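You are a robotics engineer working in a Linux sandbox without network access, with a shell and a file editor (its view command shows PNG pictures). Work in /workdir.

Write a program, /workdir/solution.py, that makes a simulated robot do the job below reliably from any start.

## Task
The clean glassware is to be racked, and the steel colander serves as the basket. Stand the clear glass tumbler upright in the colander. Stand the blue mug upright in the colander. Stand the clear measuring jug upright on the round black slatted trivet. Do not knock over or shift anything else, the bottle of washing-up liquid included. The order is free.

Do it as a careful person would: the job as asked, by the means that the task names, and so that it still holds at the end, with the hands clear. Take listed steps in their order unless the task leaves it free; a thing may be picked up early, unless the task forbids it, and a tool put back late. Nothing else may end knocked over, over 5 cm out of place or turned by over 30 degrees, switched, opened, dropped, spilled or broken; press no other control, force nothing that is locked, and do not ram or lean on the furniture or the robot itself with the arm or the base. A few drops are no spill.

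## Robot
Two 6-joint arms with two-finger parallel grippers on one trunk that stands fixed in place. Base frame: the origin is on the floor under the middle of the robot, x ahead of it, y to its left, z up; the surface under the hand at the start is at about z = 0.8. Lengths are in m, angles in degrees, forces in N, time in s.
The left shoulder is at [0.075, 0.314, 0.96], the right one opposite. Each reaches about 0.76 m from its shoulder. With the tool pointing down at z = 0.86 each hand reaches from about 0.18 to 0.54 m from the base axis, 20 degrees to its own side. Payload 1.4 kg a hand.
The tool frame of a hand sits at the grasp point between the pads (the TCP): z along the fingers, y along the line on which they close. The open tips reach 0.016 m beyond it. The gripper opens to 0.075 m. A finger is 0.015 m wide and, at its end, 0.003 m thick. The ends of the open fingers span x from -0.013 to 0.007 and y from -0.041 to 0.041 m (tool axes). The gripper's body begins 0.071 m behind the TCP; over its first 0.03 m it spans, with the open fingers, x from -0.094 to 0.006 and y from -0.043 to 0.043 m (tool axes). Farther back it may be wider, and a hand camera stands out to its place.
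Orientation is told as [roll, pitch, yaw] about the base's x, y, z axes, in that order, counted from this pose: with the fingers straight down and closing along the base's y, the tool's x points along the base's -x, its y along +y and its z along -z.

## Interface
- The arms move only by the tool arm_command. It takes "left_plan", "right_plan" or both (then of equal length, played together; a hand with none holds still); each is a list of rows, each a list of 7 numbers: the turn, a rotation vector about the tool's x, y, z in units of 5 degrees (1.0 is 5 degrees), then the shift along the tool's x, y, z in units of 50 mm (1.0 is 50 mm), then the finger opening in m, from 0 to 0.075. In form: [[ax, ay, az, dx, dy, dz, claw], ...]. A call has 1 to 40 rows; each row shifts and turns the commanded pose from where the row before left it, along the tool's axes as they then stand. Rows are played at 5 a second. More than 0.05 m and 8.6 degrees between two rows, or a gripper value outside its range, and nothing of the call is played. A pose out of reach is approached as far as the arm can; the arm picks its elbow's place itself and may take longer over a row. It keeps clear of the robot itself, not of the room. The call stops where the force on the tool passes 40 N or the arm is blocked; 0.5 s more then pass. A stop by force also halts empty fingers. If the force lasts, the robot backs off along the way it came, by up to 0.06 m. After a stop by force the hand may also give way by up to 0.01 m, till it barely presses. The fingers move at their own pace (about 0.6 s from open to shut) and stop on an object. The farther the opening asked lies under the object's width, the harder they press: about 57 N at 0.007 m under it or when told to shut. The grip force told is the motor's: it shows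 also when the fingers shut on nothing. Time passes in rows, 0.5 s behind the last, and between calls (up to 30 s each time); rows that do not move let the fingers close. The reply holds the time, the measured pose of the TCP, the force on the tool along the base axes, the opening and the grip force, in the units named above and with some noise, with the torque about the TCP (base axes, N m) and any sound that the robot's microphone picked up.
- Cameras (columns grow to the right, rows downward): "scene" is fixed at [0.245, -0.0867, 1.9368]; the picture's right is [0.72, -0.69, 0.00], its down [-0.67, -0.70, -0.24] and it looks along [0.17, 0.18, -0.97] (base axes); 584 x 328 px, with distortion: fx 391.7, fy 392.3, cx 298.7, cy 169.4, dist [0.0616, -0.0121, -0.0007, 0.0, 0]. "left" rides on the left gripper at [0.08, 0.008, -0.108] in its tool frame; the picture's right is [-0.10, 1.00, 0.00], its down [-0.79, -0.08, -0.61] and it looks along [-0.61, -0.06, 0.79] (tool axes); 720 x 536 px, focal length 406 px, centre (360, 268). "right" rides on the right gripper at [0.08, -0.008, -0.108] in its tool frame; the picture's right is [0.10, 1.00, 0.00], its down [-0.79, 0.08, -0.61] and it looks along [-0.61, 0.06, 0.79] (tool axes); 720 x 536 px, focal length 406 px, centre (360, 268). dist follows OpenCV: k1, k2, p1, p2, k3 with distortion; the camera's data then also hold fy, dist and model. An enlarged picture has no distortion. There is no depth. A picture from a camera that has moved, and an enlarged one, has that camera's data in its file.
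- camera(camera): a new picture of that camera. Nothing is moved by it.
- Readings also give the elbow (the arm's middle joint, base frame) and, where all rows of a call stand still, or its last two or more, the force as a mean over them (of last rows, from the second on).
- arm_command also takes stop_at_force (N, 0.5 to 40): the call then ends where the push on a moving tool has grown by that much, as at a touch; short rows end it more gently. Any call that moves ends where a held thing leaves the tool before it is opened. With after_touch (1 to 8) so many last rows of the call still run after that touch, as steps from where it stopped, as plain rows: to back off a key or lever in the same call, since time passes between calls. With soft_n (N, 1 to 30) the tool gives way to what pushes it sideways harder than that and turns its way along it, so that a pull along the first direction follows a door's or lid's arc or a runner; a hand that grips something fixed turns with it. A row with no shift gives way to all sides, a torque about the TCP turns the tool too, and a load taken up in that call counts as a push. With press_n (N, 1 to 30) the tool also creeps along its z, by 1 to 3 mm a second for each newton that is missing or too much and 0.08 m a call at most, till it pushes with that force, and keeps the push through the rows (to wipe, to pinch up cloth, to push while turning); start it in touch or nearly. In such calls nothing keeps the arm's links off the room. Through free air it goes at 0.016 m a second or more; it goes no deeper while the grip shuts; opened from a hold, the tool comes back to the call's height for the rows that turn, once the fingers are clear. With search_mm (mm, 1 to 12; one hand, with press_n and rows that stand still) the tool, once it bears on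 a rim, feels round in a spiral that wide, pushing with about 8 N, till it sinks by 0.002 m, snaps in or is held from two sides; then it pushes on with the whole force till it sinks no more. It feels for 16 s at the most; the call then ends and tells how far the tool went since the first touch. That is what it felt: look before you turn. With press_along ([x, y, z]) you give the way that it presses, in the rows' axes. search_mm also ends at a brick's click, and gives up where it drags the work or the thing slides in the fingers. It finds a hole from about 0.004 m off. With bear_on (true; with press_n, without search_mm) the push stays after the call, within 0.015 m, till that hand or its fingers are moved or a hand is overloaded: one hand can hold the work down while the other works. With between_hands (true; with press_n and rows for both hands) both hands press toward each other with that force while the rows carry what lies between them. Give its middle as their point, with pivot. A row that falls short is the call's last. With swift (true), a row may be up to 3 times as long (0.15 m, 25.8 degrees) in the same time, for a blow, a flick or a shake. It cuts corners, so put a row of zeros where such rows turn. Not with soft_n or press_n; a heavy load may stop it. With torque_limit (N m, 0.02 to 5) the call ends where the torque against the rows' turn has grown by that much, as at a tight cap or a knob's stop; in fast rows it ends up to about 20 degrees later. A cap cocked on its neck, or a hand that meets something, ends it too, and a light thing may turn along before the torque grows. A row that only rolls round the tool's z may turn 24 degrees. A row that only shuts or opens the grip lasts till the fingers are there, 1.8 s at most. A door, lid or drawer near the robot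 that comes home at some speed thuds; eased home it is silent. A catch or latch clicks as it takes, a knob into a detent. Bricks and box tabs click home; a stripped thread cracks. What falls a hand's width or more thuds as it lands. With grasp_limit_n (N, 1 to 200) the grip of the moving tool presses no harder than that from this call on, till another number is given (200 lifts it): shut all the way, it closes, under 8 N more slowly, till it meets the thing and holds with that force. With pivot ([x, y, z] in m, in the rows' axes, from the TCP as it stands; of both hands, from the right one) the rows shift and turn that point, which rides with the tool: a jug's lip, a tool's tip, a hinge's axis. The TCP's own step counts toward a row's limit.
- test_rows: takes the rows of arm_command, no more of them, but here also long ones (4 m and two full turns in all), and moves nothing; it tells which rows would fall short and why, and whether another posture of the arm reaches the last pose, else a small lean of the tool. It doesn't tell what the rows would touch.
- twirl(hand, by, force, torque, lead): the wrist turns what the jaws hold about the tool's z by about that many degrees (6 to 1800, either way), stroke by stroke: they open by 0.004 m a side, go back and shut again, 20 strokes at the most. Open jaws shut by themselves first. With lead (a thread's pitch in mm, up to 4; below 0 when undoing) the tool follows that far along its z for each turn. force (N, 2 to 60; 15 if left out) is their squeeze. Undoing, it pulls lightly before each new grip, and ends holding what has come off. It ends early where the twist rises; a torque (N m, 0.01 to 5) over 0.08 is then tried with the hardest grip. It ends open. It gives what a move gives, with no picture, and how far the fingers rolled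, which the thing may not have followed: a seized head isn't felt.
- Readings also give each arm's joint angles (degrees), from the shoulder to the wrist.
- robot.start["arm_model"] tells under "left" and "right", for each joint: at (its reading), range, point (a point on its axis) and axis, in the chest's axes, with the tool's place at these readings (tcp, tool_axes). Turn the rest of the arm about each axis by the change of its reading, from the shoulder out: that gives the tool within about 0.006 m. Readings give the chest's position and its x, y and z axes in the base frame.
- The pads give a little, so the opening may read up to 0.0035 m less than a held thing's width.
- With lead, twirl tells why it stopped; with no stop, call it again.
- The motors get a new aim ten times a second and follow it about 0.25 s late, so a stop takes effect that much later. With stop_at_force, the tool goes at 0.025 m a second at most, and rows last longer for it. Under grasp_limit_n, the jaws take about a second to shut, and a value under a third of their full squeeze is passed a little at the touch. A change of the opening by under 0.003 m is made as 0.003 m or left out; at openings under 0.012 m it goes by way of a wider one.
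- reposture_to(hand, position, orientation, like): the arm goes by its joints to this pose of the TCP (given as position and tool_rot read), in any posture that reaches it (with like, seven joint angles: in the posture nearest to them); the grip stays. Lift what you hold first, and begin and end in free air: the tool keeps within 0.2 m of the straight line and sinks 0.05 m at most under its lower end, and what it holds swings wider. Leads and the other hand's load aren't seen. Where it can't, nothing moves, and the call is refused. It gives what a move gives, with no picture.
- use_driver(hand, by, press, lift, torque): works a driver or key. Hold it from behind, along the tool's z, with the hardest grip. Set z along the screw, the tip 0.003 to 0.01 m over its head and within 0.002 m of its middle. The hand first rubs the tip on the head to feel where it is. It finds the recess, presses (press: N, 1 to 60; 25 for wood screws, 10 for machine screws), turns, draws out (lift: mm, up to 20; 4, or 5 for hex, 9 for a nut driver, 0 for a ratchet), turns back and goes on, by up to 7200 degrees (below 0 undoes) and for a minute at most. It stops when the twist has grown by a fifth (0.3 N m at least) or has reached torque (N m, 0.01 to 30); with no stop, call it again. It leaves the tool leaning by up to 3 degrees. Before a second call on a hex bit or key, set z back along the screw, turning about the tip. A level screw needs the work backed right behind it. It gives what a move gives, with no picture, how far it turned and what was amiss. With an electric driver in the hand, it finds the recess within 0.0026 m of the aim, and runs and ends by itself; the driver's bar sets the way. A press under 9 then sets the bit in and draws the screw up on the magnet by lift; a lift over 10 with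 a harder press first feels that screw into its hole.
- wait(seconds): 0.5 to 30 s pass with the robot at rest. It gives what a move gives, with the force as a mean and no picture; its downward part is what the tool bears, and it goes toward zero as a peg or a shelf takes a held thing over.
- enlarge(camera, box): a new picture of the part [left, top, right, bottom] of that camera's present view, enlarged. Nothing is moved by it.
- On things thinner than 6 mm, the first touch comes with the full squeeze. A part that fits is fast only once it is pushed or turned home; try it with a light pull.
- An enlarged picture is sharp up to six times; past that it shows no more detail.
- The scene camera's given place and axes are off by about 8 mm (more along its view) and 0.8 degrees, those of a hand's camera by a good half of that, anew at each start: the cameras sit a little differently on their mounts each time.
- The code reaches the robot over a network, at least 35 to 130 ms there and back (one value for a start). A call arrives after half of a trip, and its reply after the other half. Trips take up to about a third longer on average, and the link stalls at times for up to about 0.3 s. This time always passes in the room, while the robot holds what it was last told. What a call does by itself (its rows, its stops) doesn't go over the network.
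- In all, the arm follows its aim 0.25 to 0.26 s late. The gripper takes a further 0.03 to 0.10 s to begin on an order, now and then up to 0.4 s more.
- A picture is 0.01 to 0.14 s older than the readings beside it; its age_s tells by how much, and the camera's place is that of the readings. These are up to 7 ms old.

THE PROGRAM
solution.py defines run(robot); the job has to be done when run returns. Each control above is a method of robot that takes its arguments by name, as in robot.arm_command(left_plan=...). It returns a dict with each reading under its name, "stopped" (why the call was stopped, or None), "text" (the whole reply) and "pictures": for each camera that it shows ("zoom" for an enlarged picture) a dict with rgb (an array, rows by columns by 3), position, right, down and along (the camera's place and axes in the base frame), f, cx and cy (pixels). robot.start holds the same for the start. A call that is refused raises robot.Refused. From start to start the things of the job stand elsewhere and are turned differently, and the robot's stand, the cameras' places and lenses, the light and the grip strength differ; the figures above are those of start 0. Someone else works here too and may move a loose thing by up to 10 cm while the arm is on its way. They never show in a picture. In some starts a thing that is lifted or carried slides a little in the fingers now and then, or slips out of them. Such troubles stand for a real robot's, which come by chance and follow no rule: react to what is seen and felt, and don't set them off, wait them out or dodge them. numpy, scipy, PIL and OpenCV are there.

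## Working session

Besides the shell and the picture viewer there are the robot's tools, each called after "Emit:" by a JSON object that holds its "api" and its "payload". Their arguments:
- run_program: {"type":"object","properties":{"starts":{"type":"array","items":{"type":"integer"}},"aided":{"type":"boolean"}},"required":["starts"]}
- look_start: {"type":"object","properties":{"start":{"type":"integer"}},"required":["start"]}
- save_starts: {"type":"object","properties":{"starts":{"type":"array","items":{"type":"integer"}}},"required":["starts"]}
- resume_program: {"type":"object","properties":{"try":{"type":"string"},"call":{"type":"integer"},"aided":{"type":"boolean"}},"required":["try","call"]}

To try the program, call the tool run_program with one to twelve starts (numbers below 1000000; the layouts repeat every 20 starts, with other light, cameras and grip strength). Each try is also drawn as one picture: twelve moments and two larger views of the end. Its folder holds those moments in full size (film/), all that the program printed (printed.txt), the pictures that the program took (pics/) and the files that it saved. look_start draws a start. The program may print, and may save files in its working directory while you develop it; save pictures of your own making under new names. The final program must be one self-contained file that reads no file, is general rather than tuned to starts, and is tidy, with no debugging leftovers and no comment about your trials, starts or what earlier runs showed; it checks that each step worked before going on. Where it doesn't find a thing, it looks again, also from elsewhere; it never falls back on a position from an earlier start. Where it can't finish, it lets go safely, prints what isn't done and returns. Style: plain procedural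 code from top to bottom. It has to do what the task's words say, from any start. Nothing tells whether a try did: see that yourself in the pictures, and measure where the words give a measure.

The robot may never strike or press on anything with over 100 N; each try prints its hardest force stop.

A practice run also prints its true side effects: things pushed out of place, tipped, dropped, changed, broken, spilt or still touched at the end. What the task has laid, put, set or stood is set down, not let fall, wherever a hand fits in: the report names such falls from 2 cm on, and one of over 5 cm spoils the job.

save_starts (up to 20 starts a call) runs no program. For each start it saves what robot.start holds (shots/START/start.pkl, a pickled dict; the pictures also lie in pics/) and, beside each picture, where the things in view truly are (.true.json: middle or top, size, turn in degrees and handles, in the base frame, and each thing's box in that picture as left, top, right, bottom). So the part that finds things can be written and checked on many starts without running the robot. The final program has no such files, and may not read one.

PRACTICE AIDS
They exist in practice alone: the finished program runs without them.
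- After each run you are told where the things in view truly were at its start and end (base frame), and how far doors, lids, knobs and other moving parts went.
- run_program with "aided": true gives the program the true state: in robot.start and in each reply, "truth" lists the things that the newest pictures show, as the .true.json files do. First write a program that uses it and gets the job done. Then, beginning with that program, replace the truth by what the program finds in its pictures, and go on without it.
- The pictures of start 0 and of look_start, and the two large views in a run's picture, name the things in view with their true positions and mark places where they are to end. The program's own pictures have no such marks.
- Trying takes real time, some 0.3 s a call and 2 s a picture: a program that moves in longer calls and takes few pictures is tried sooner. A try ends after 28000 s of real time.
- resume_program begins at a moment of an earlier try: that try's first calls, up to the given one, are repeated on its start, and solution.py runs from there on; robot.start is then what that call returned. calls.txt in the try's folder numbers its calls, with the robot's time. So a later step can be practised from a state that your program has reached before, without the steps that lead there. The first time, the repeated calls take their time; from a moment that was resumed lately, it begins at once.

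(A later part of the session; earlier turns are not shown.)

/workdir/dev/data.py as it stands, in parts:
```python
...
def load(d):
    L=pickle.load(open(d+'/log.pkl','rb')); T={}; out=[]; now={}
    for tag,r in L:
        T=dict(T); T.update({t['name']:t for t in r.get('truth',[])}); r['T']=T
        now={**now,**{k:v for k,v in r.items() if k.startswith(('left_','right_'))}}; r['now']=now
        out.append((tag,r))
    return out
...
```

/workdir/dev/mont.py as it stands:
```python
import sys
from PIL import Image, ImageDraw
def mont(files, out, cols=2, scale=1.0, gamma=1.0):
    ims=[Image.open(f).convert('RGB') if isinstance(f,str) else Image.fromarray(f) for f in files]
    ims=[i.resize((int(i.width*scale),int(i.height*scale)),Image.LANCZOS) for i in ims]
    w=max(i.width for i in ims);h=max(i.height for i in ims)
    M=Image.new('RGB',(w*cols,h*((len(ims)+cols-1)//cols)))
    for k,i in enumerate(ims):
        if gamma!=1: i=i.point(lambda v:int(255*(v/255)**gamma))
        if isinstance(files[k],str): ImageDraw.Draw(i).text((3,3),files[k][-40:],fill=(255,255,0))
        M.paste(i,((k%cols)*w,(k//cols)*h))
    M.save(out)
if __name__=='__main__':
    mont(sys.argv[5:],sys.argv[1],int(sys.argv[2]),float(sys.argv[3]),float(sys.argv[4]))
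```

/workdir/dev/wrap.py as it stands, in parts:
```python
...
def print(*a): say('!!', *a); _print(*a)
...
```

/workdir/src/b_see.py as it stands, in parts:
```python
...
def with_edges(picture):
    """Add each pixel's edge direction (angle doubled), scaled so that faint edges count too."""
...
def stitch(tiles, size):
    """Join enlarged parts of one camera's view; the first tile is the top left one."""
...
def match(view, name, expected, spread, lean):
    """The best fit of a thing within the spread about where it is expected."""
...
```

View /workdir/runs/011_start18/film.png

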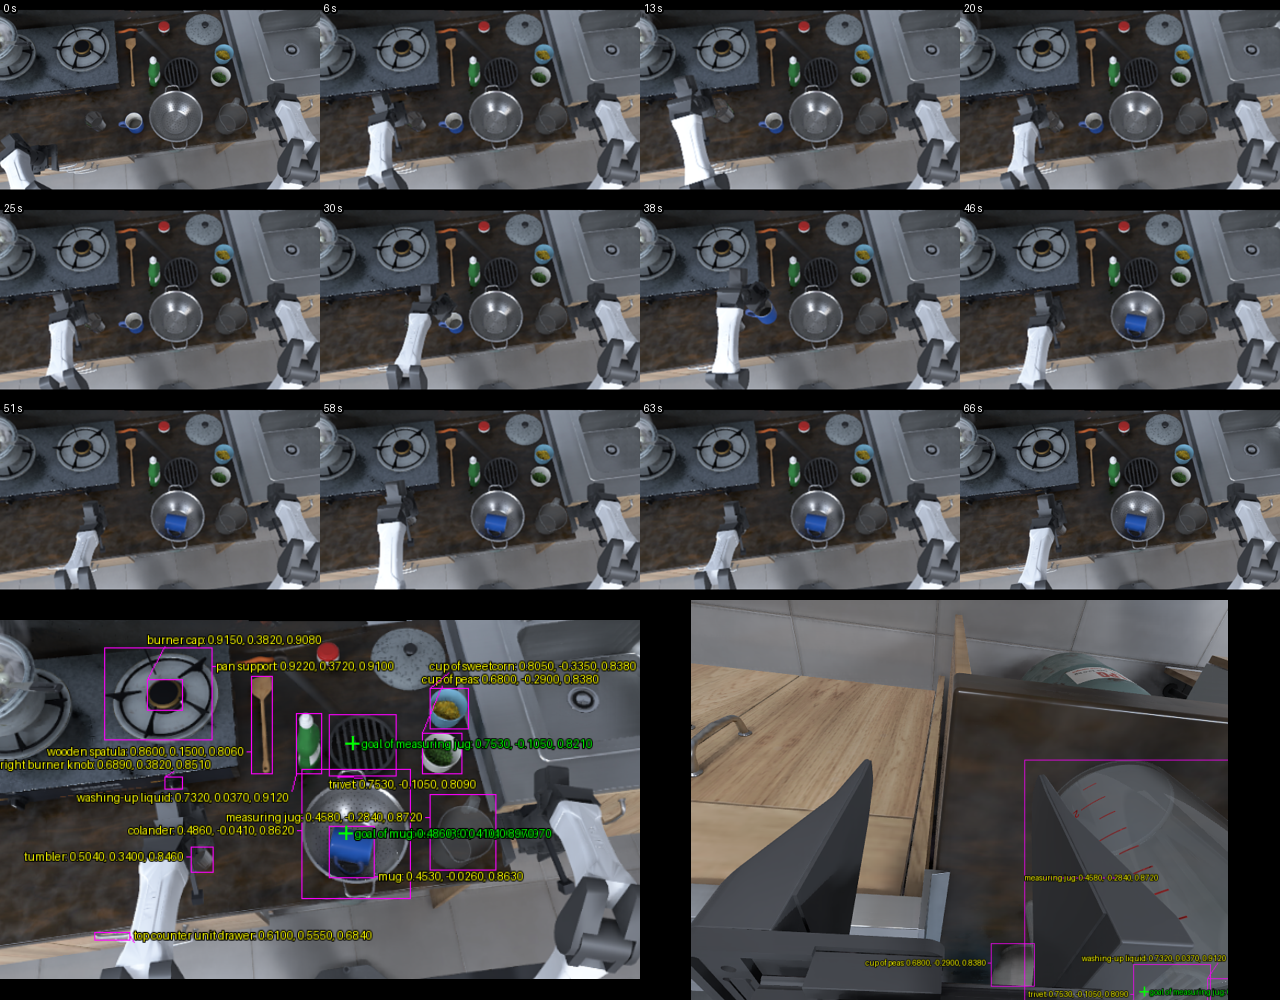

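```bash
cd /workdir && python3 - <<'E'
import pickle
for d in ('011_start18','011_start2','010_start15'):
    for tag,r in pickle.load(open(f'runs/{d}/log.pkl','rb')):
        if tag=='arm_command' and r['stopped']:
            print(d, r['text'][:900].replace('\n',' | ')); print([k for k in r]); break
r=pickle.load(open('runs/011_start18/log.pkl','rb'))[0][1]
for t in r['truth']: print({k:v for k,v in t.items() if k in('name','centre','size','yaw','top')})
E
```

```text
011_start18 time_s: 41.0 | left_position: [0.5313, 0.0839, 1.0499] | left_tool_rot: [3.1, -36.4, -59.8] | left_force: [-0.5, -0.4, -0.2] | left_moment: [0.05, 0.02, 0.0] | left_width: 0.0 | left_grip_force: 43.3 | left_joint angles: [21.0, 44.1, 0.0, 30.5, 73.8, 70.8, -32.2] | left_elbow: [0.25, 0.2272, 1.1498] | right_position: [0.3791, -0.4094, 0.8855] | right_tool_rot: [0.1, -0.5, 0.3] | right_force: [-0.3, 0.2, -0.1] | right_moment: [0.0, 0.02, -0.01] | right_width: 0.0749 | right_grip_force: 0.1 | right_joint angles: [-16.8, 26.0, 0.0, 94.2, 59.4, 89.8, -17.1] | right_elbow: [0.1899, -0.3389, 1.1969] | left joints allow a turn about the tool's z of: [80.0, -20.0] | chest position: [0.0, 0.0002, 0.96] | chest axes: [[1.0, 0.0, 0.0], [0.0, 1.0, 0.0], [0.0, 0.0, 1.0]] | heard: thud | stopped in row 8 (left hand): the held thing left the tool; the commanded pose is now the measured one
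['stopped', 'text', 'time_s', 'left_position', 'left_tool_rot', 'left_force', 'left_moment', 'left_width', 'left_grip_force', 'left_joint angles', 'left_elbow', 'right_position', 'right_tool_rot', 'right_force', 'right_moment', 'right_width', 'right_grip_force', 'right_joint angles', 'right_elbow', "left joints allow a turn about the tool's z of", 'chest position', 'chest axes', 'heard', 'stopped in row 8 (left hand)', 'truth', 'pictures']
011_start2 time_s: 45.6 | left_position: [0.5293, 0.4257, 0.9504] | left_tool_rot: [1.1, -26.3, 9.6] | left_force: [-0.5, 0.4, 1.1] | left_moment: [-0.03, -0.01, 0.04] | left_width: 0.0 | left_grip_force: 42.9 | left_joint angles: [-15.0, 33.7, 0.0, 68.8, 51.2, 88.7, -4.9] | left_elbow: [0.221, 0.3429, 1.18] | right_position: [0.3028, -0.2999, 0.8846] | right_tool_rot: [-0.3, 0.7, 0.6] | right_force: [-0.8, 0.5, -0.4] | right_moment: [-0.01, -0.01, -0.01] | right_width: 0.075 | right_grip_force: 0.0 | right_joint angles: [0.3, 8.0, 0.0, 118.4, 54.3, 90.3, -0.3] | right_elbow: [0.1171, -0.3001, 1.2212] | left joints allow a turn about the tool's z of: [110.0, -120.0] | chest position: [0.0, 0.0002, 0.9601] | chest axes: [[1.0, 0.0, 0.0], [0.0, 1.0, 0.0], [0.0, 0.0, 1.0]] | stopped in row 8 (left hand): the held thing left the tool; the commanded pose is now the measured one
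['stopped', 'text', 'time_s', 'left_position', 'left_tool_rot', 'left_force', 'left_moment', 'left_width', 'left_grip_force', 'left_joint angles', 'left_elbow', 'right_position', 'right_tool_rot', 'right_force', 'right_moment', 'right_width', 'right_grip_force', 'right_joint angles', 'right_elbow', "left joints allow a turn about the tool's z of", 'chest position', 'chest axes', 'stopped in row 8 (left hand)', 'truth', 'pictures']
010_start15 time_s: 112.6 | left_position: [0.546, 0.3021, 0.9932] | left_tool_rot: [-2.7, -24.3, -2.5] | left_force: [0.1, 0.1, -0.5] | left_moment: [-0.01, -0.03, 0.03] | left_width: 0.0 | left_grip_force: 40.5 | left_joint angles: [-1.4, 38.4, 0.0, 50.8, 66.7, 85.7, -3.5] | left_elbow: [0.244, 0.305, 1.1671] | right_position: [0.1537, -0.5567, 1.0675] | right_tool_rot: [0.7, -16.3, -70.3] | right_force: [0.2, -0.2, 0.1] | right_moment: [-0.02, -0.02, -0.03] | right_width: 0.0605 | right_grip_force: 0.1 | right_joint angles: [-70.4, -1.9, 0.0, 85.6, 80.0, 89.2, -0.1] | right_elbow: [0.064, -0.3098, 1.224] | left joints allow a turn about the tool's z of: [110.0, -120.0] | chest position: [0.0002, 0.0, 0.96] | chest axes: [[1.0, 0.0, 0.0], [0.0, 1.0, 0.0], [0.0, 0.0, 1.0]] | stopped in row 9 (left hand): the held thing left the tool; the commanded pose is now the measured one
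['stopped', 'text', 'time_s', 'left_position', 'left_tool_rot', 'left_force', 'left_moment', 'left_width', 'left_grip_force', 'left_joint angles', 'left_elbow', 'right_position', 'right_tool_rot', 'right_force', 'right_moment', 'right_width', 'right_grip_force', 'right_joint angles', 'right_elbow', "left joints allow a turn about the tool's z of", 'chest position', 'chest axes', 'stopped in row 9 (left hand)', 'truth', 'pictures']
{'name': 'tumbler', 'centre': [0.528, 0.341, 0.846], 'size': [0.08, 0.078, 0.092], 'yaw': 117.0}
{'name': 'colander', 'centre': [0.486, -0.033, 0.862], 'size': [0.3, 0.236, 0.125], 'yaw': 179.0}
{'name': 'mug', 'centre': [0.495, 0.177, 0.847], 'size': [0.116, 0.078, 0.095], 'yaw': 89.0}
{'name': 'measuring jug', 'centre': [0.458, -0.284, 0.872], 'size': [0.173, 0.12, 0.145], 'yaw': -29.0}
{'name': 'trivet', 'centre': [0.753, -0.105, 0.809], 'size': [0.18, 0.18, 0.018], 'yaw': 0.0}
{'name': 'washing-up liquid', 'centre': [0.732, 0.037, 0.912], 'size': [0.078, 0.05, 0.225], 'yaw': -23.0}
{'name': 'cup of peas', 'centre': [0.68, -0.29, 0.838], 'size': [0.096, 0.094, 0.075], 'yaw': -90.0}
{'name': 'top counter unit drawer', 'centre': [0.61, 0.555, 0.684]}
{'name': 'right burner knob', 'centre': [0.689, 0.382, 0.851]}
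{'name': 'left burner knob', 'centre': [0.689, 0.75, 0.851]}
{'name': 'second counter unit drawer', 'centre': [0.61, 0.555, 0.562]}
{'name': 'cup of sweetcorn', 'centre': [0.805, -0.335, 0.838], 'size': [0.096, 0.094, 0.075], 'yaw': -90.0}
```

```bash
cd /workdir && cat > dev/setdowns.py <<'E'
import sys,re
for d in sys.argv[1:]:
    cur=[];name=''
    def flush():
        if cur: print(d[5:],name,' '.join(cur))
        cur.clear()
    for l in open(d+'/trace.txt'):
        m=re.match(r'\d+ t\d+ (set_down|let_go) \w+ \[(.*?)\] e \[(.*?)\] \[(.*?)\] F \[(.*?)\] w (\S+) (\w+)\[(.*?)\]t(\d+)',l)
        if m:
            p,e,F,q=[[float(x) for x in m.group(i).split()] for i in (2,3,5,8)]
            if not cur: name=m.group(7); q0=q
            cur.append(f"{'L' if m.group(1)=='let_go' else ''}{p[2]*1000%1000:.0f}/e{e[2]:.0f}/F{F[2]:.0f}/{q[2]*1000%1000:.0f}"+(f"({(q[0]-q0[0])*1000:.0f},{(q[1]-q0[1])*1000:.0f})t{m.group(9)}"))
        elif l[0]!=' ': flush()
E
python3 dev/setdowns.py runs/010_start{0,11,18}
```

```text
010_start0 jug 964/e-5/F0/984(0,0)t3 947/e-6/F0/968(3,-1)t1 940/e-5/F0/961(3,-1)t1 933/e-4/F0/954(3,-1)t1 927/e-2/F1/949(4,-1)t1 924/e3/F4/946(3,-1)t1 923/e10/F8/946(3,-1)t0 L924/e1/F0/946(3,-1)t0 L924/e1/F0/945(2,-2)t0 L994/e-4/F-2/945(2,-2)t0
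010_start0 jug 953/e-9/F-1/992(0,0)t5 925/e-21/F-2/967(12,5)t3 922/e-16/F0/966(14,5)t2 920/e-10/F1/965(17,7)t1 918/e-4/F1/964(20,8)t0 916/e2/F2/964(21,8)t1 915/e9/F4/965(25,9)t2 L916/e1/F1/964(24,9)t2 L916/e1/F0/963(27,9)t0 L984/e-6/F1/963(27,9)t0
010_start0 mug 944/e-17/F-2/950(0,0)t4 928/e-18/F-1/934(6,-2)t1 920/e-18/F-3/926(5,-1)t1 914/e-16/F-2/921(6,-1)t0 911/e-12/F-2/917(7,-2)t0 910/e-4/F3/917(7,-2)t1 910/e3/F6/917(7,-2)t1 909/e11/F9/918(7,-2)t1 L910/e1/F2/918(7,-2)t1 L910/e1/F0/916(7,-2)t0 L974/e-11/F-1/916(7,-2)t0
010_start0 tum 978/e-15/F-1/988(0,0)t3 963/e-15/F-1/972(2,-2)t1 958/e-12/F0/967(3,-4)t1 952/e-11/F-2/962(3,-6)t2 946/e-8/F0/956(3,-9)t3 942/e-5/F1/952(5,-11)t3 937/e-1/F2/949(7,-14)t4 933/e3/F2/945(9,-17)t5 930/e8/F4/943(10,-19)t6 928/e14/F6/941(14,-21)t7 L929/e1/F0/941(14,-21)t7 L929/e1/F1/941(13,-21)t7 L994/e-9/F-2/941(13,-21)t7
010_start11 jug 964/e-4/F0/983(0,0)t3 947/e-6/F-3/967(2,0)t2 941/e-4/F0/961(3,0)t2 935/e-3/F0/954(4,0)t1 927/e-2/F0/948(3,0)t1 926/e4/F4/946(3,0)t1 924/e11/F8/946(3,0)t0 L924/e0/F1/946(3,0)t0 L924/e0/F0/945(2,0)t0 L996/e-4/F-2/945(2,0)t0
010_start11 jug 951/e-15/F0/997(0,0)t1 934/e-16/F-1/981(7,3)t1 928/e-15/F-2/976(8,3)t1 921/e-14/F-2/967(7,3)t1 918/e-9/F1/964(8,4)t1 915/e-4/F-2/965(15,6)t2 915/e4/F2/965(15,6)t2 913/e11/F1/965(18,7)t3 L914/e1/F1/965(17,7)t3 L914/e1/F-1/963(21,10)t0 L984/e-4/F1/963(21,10)t0
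010_start11 mug 950/e-19/F-2/955(0,0)t5 935/e-19/F-2/941(7,-2)t3 929/e-17/F-2/934(7,-3)t3 920/e-17/F-1/925(6,-2)t3 915/e-15/F-1/921(6,-3)t3 913/e-9/F1/918(9,-4)t3 912/e-2/F4/918(9,-4)t2 911/e5/F7/918(9,-4)t2 910/e12/F8/918(9,-4)t2 L911/e1/F0/918(9,-4)t2 L911/e1/F-1/916(10,-3)t0 L977/e-8/F-2/916(10,-3)t0
010_start11 tum 995/e-2/F0/0(0,0)t1 978/e-4/F0/983(2,-3)t1 971/e-3/F0/976(3,-4)t1 964/e-2/F0/970(6,-5)t1 959/e0/F2/964(8,-6)t2 953/e3/F0/959(10,-8)t3 948/e6/F3/954(12,-9)t3 943/e9/F3/950(15,-12)t4 938/e12/F3/946(18,-15)t5 934/e16/F4/942(20,-17)t6 933/e23/F8/942(20,-18)t6 L934/e1/F2/942(20,-18)t6 L934/e1/F1/942(20,-18)t6 L2/e-5/F-2/942(20,-18)t6
010_start18 jug 972/e-7/F0/982(0,0)t3 958/e-6/F0/968(2,0)t2 950/e-6/F-1/961(2,0)t2 943/e-5/F0/954(2,0)t2 936/e-3/F0/947(2,0)t2 935/e3/F4/947(2,-1)t1 933/e10/F8/946(1,-1)t1 L934/e1/F0/946(1,-1)t1 L934/e1/F0/945(3,-3)t0 L8/e0/F-2/945(3,-3)t0
010_start18 jug 975/e4/F-1/978(0,0)t16 970/e14/F-1/977(14,5)t15 968/e20/F-2/976(18,7)t14 967/e27/F-1/976(20,8)t13 L970/e2/F-2/976(18,9)t14 L970/e2/F0/963(5,-3)t0 L34/e-8/F-1/963(5,-3)t0
010_start18 mug 946/e-8/F-3/963(0,0)t1 919/e-20/F0/934(4,-3)t0 910/e-22/F0/924(4,-3)t0 902/e-21/F-3/917(4,-2)t0 902/e-14/F0/917(3,-2)t1 901/e-6/F1/917(3,-2)t1 901/e2/F4/917(3,-2)t2 900/e9/F6/917(3,-2)t2 L901/e0/F-3/917(2,-1)t2 L901/e1/F-1/916(3,-3)t0 L975/e-1/F-1/916(3,-3)t0
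010_start18 tum 950/e-12/F1/964(0,0)t1 942/e-5/F-1/957(1,-6)t2 938/e-1/F0/954(1,-7)t1 931/e0/F3/947(-3,-12)t2 929/e6/F4/945(-4,-13)t2 928/e13/F6/945(-4,-13)t3 L928/e0/F-6/944(-6,-11)t2 L928/e0/F0/944(-6,-11)t2 L997/e-6/F2/944(-6,-11)t2
```

```bash
cd /workdir && cat dev/fake.py; cat dev/data.py; cat dev/vis.py; cat /tmp/t4.py; grep -h 'look_at\|sight' runs/010_*/trace.txt runs/011_*/trace.txt | grep look_at | awk '{for(i=1;i<=NF;i++) if($i=="s") s=$(i+1); split($NF,a,"@"); print $2, s, a[1]}' | sort -k1,1 -k2,2n | awk '{l[$1]=l[$1]" "$2"/"$3} END{for(k in l) print k, l[k]}' | cut -c1-900
```

```text
import sys,time,json,glob; sys.path.insert(0,'dev')
from data import axis,J
for f in sorted(glob.glob('src/[a-e]_*.py')): exec(open(f).read())
import pickle
np.set_printoptions(precision=3,suppress=True,linewidth=250)
W={}; NOTE=[]
class Fake:
    class Refused(Exception): pass
    def __init__(s,st):
        s.start=st; s.P={h:[np.array(st[h+'_position']),tool_axes(st[h+'_tool_rot'])] for h in MOUNT}; s.held=None; s.t=0; s.w=0.075
    def arm_command(s,**k):
        h='left' if 'left_plan' in k else 'right'; p,R=s.P[h]
        for r in k[h+'_plan']:
            r=np.array(r); assert np.linalg.norm(r[:3])*5<8.6 and np.linalg.norm(r[3:6])<1
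            p=p+R@r[3:6]*0.05; R=R@turn(r[:3]*5); s.t+=0.2
        s.t+=0.6; s.P[h]=p,R
        if r[6]==0 and not s.held:
            n=min(HOME,key=lambda n:apart(W[n]['place'],p)); t=W[n]
            s.held=n,R.T@(t['place']-p),R.T@turn(t['yaw']*UP); s.w=0.021 if apart(t['place'],p)>0.075 else 0.005
        if r[6]>0: s.held=None; s.w=r[6]
        if s.held:
            n,a,A=s.held; q=p+R@a
            z=COUNTER+HEIGHT[n]+(RAISED[n] if apart(q,W[HOME[n]]['place'])<0.1 else 0)
            p=p+max(0,z-q[2])*UP; W[n].update(place=p+R@a,yaw=bearing((R@A)[:,0]),tilt=slant((R@A)[:,2]))
        return {h+'_position':p,h+'_tool_rot':Rotation.from_matrix(R@FINGERS_DOWN).as_euler('xyz',degrees=True),h+'_width':s.w,'stopped':None,'text':''}
def survey(robot): return {n:dict(t) for n,t in W.items()}
def hand_view(*a): return None
def moved_by(*a): return np.zeros(3)
def sight(view,arm,name,thing,spread): return dict(W[name],axis=thing['axis'])
_c,_l=close_at,let_go
def desc(arm):
    e=polar(arm,arm['place'],arm['axes']); n=F.held[0]
    balls=arm['place']+HAND_BALLS[:,:3]@arm['axes'].T
    g=min((np.maximum(apart(balls,t['place'])-GIRTH[o],balls[:,2]-t['place'][2])-HAND_BALLS[:,3])[-1 if apart(t['place'],W[n]['place'])<0.1 else 0:].min() for o,t in W.items() if o!=n)
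    return f"{n[:3]} r{e[1]:.2f} tw{e[5]-e[0]:.0f} ti{-e[4]:.0f} gap{g*1000:.0f}"
def close_at(robot,arm,*a): _c(robot,arm,*a); NOTE.append('| '+desc(arm))
def let_go(robot,arm,*a): NOTE.append('> '+desc(arm)[4:]+f" L{W[F.held[0]]['tilt']:.0f}"); _l(robot,arm,*a)
rng=np.random.default_rng(1); jit=float(sys.argv[1]) if len(sys.argv)>1 else 0
for k in range(int(sys.argv[2]) if len(sys.argv)>2 else 20):
    T={}; k%=20
    for f in glob.glob(f'shots/{k}/pics/*.true.json'):
        j=json.load(open(f)); j=j if isinstance(j,list) else j.get('things',j)
        T.update({t['name']:t for t in j})
    for n in RADIUS:
        N=J if n=='jug' else n
        W[n]=dict(place=axis(T,N)+HEIGHT[n]*UP,axis=UP,yaw=T[N]['yaw'],score=1,in_scene=True)
    if jit:
      for n in HOME:
        for _ in range(50):
            q=W[n]['place']+jit*rng.uniform(0.3,1)*unit(rng.uniform(0,360))
            if q[0]>0.29 and q[1]>-0.36 and all(apart(q,W[o]['place'])>GIRTH[o]+RADIUS[n] for o in W if o!=n): W[n]['place']=q; W[n]['yaw']=rng.uniform(-180,180); break
    F=Fake(pickle.load(open(f'shots/{k}/start.pkl','rb'))); NOTE.clear(); t0=time.process_time()
    run(F); print(k,f'{F.t:.0f}s cpu {time.process_time()-t0:.1f}',*NOTE)
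import sys, glob, pickle, cv2
sys.path.insert(0,'/workdir/dev')
import numpy as np
from lib import project, unit
from mont import mont
J='measuring jug'
def load(d):
    L=pickle.load(open(d+'/log.pkl','rb')); T={}; out=[]; now={}
    for tag,r in L:
        T=dict(T); T.update({t['name']:t for t in r.get('truth',[])}); r['T']=T
        now={**now,**{k:v for k,v in r.items() if k.startswith(('left_','right_'))}}; r['now']=now
        out.append((tag,r))
    return out
def pic(r): return list(r['pictures'].values())[0]
def axis(T,name):
    t=T[name]; a=np.array(t['centre'])-{'mug':0.019,J:0.0145}.get(name,0)*unit(t['yaw']); a[2]=t['foot_top_z'][0]; return a
def get(L,tag): return [r for t,r in L if t==tag]
def rect(p,o,e1,e2,half,res=0.0004):
    s=np.arange(-half,half,res); A,B=np.meshgrid(s,s)
    uv=project(p,o+A[...,None]*e1+B[...,None]*e2).astype(np.float32)-0.5
    im=cv2.remap(p['rgb'],uv[...,0],uv[...,1],cv2.INTER_CUBIC)
    return im
def grid(im,half,res=0.0004):
    im=np.ascontiguousarray(im)
    for a in np.arange(-half,half,0.01):
        for b in np.arange(-half,half,0.01):
            big=abs(round(a*100))%5==0 and abs(round(b*100))%5==0
            cv2.circle(im,(int(round((a+half)/res)),int(round((b+half)/res))),2 if big else 0,(255,255,0),-1)
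    return im
def draw(v,S,f,col=(255,0,0),im=None):
    im=np.ascontiguousarray(v['rgb']).copy() if im is None else im
    a=np.cross(UP,f['axis']); R=Rotation.from_rotvec(a/max(np.linalg.norm(a),1e-9)*np.arccos(min(1,f['axis'][2]))).as_matrix()@turn(UP*f['yaw'])
    for u in project(v,S.mean(1)@R.T+f['place']): cv2.circle(im,(int(np.clip(u[0],-99,9999)),int(np.clip(u[1],-99,9999))),2,col,-1)
    return im
import sys,time; sys.path.insert(0,'dev')
from data import load,get,pic,axis,J,glob,mont
for f in sorted(glob.glob('src/[a-e]_*.py')): exec(open(f).read())
np.set_printoptions(precision=0,suppress=True,linewidth=250)
class R:
    def __init__(s,L): s.t=get(L,'tile')
    def enlarge(s,**k): return s.t.pop(0)
for d in sorted(glob.glob('runs/00[89]_*')):
    L=load(d); T=get(L,'scene')[0]['T']; t0=time.process_time()
    th=survey(R(L))
    print(d[-2:],'%.1f'%(time.process_time()-t0),*[f"{n} {(t['place']-axis(T,J if n=='jug' else n))[:2]*1000} {t['score']:.2f}"+(f" y{wrap(t['yaw']-T[J if n=='jug' else n]['yaw']):.0f}" if n in('mug','jug') else '') for n,t in th.items()])
tumbler  0.34/4.6 0.36/7.3 0.37/5.1 0.43/10.2 0.43/12.5 0.52/8.9 0.54/10.3 0.59/2.4 0.67/3.2 0.69/2.2 0.70/2.6 0.71/1.6 0.71/4.8 0.71/4.9 0.72/1.9 0.72/2.4 0.72/3.7 0.72/4.1 0.73/2.2 0.73/2.7 0.73/5.4 0.74/1.2 0.74/1.6 0.74/3.1 0.74/4.7 0.74/6.2 0.75/2.3 0.75/2.6 0.75/3.0 0.76/1.6 0.76/3.1 0.77/2.2 0.77/2.3 0.77/2.5 0.77/4.2 0.77/5.7 0.78/4.2 0.79/2.5 0.79/2.8 0.79/5.7 0.80/0.6 0.80/1.8 0.80/2.8 0.80/4.3 0.81/2.2 0.81/4.3 0.81/4.4 0.81/5.0 0.82/0.9 0.82/1.1 0.82/3.0 0.83/1.2 0.83/3.4 0.83/3.6 0.84/4.9 0.85/1.2 0.86/1.6 0.86/3.3 0.86/4.0 0.88/0.6 0.88/1.2 0.88/3.4 0.89/3.2 0.92/1.4 0.92/2.8 0.97/1.7 1.00/2.8
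colander  0.87/2.7 0.91/0.6 0.91/2.8 0.99/1.9 1.03/0.7 1.03/1.5 1.04/1.8 1.08/0.5 1.08/1.1 1.08/1.6 1.10/0.7 1.10/1.1 1.10/1.9 1.12/1.8 1.12/3.7 1.13/1.4 1.14/1.4 1.16/3.8
jug  0.57/5.8 0.59/0.7 0.62/3.3 0.67/3.9 0.68/0.5 0.69/2.5 0.72/1.9 0.73/6.5 0.81/1.7 0.82/1.0 0.83/2.4 0.83/3.9 0.89/0.6 0.90/2.2 0.91/1.3 0.98/4.9
mug  1.24/3.1 1.24/4.2 1.28/1.3 1.28/1.6 1.30/0.8 1.30/2.5 1.30/3.2 1.31/0.9 1.31/2.5 1.31/3.1 1.32/1.1 1.32/2.5 1.33/2.6 1.34/1.7 1.34/1.9 1.34/3.1 1.34/3.8 1.35/2.3 1.36/1.7 1.36/2.2 1.37/1.0 1.37/2.0 1.37/3.7 1.38/0.7 1.39/0.9 1.39/3.0 1.40/2.4 1.41/1.4 1.45/2.5 1.45/3.7 1.47/1.3 1.47/4.1 1.50/2.2 1.50/2.5 1.52/2.0 1.52/3.5
```

```bash
cd /workdir && cat > dev/logs.py <<'E'
import pickle,cv2,glob,sys,numpy as np
sys.path.insert(0,'/workdir/dev')
from mont import mont
def load(d):
    T={}; out=[]
    for tag,r in pickle.load(open(d+'/log.pkl','rb')):
        T=dict(T); T.update({t['name'].replace('measuring ',''):t for t in r.get('truth',[])}); r['T']=T; out.append((tag,r))
    return out
def pic(r,k=None):
    p=r['pictures'][k] if k else list(r['pictures'].values())[0]
    return dict(p,rgb=cv2.imdecode(p['rgb'],1))
def surveys(L):
    out=[];cur=[]
    for tag,r in L:
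        if tag=='enlarge':
            cur.append(r)
            if len(cur)==9: out.append(cur); cur=[]
        elif not tag.startswith('fn'): cur=[]
    return out
class Replay:
    def __init__(s,tiles): s.t=list(tiles)
    def enlarge(s,**k): return {'pictures':{'zoom':pic(s.t.pop(0))}}
E
cat > /tmp/a.py <<'E'
import sys; sys.path.insert(0,'dev')
from logs import *
for f in sorted(glob.glob('src/[a-e]_*.py')): exec(open(f).read())
L=load('runs/010_start15'); S=surveys(L)
print([s[0]['T']['tumbler']['tilt'] for s in S]); s=[s for s in S if s[0]['T']['tumbler']['tilt']>50][0]
print(s[-1]['T']['tumbler']); print(load('runs/011_start18')[-1][1]['T']['mug'])
v=stitch([with_edges(pic(r)) for r in s],(1752,984))
cv2.imwrite('/tmp/o.png',v['rgb'][100:850,200:1500,::-1])
E
python3 /tmp/a.py
```

```text
[0, 0, 0, 87, 87, 87, 87, 87, 87, 87]
{'name': 'tumbler', 'centre': [0.551, 0.378, 0.838], 'size': [0.08, 0.078, 0.092], 'yaw': -47.0, 'tilt': 87, 'foot_top_z': [0.793, 0.882]}
{'name': 'mug', 'centre': [0.453, -0.026, 0.863], 'size': [0.116, 0.078, 0.095], 'yaw': 161.0, 'tilt': 89, 'foot_top_z': [0.816, 0.911], 'handles': [[0.4, -0.016, 0.87]]}
```

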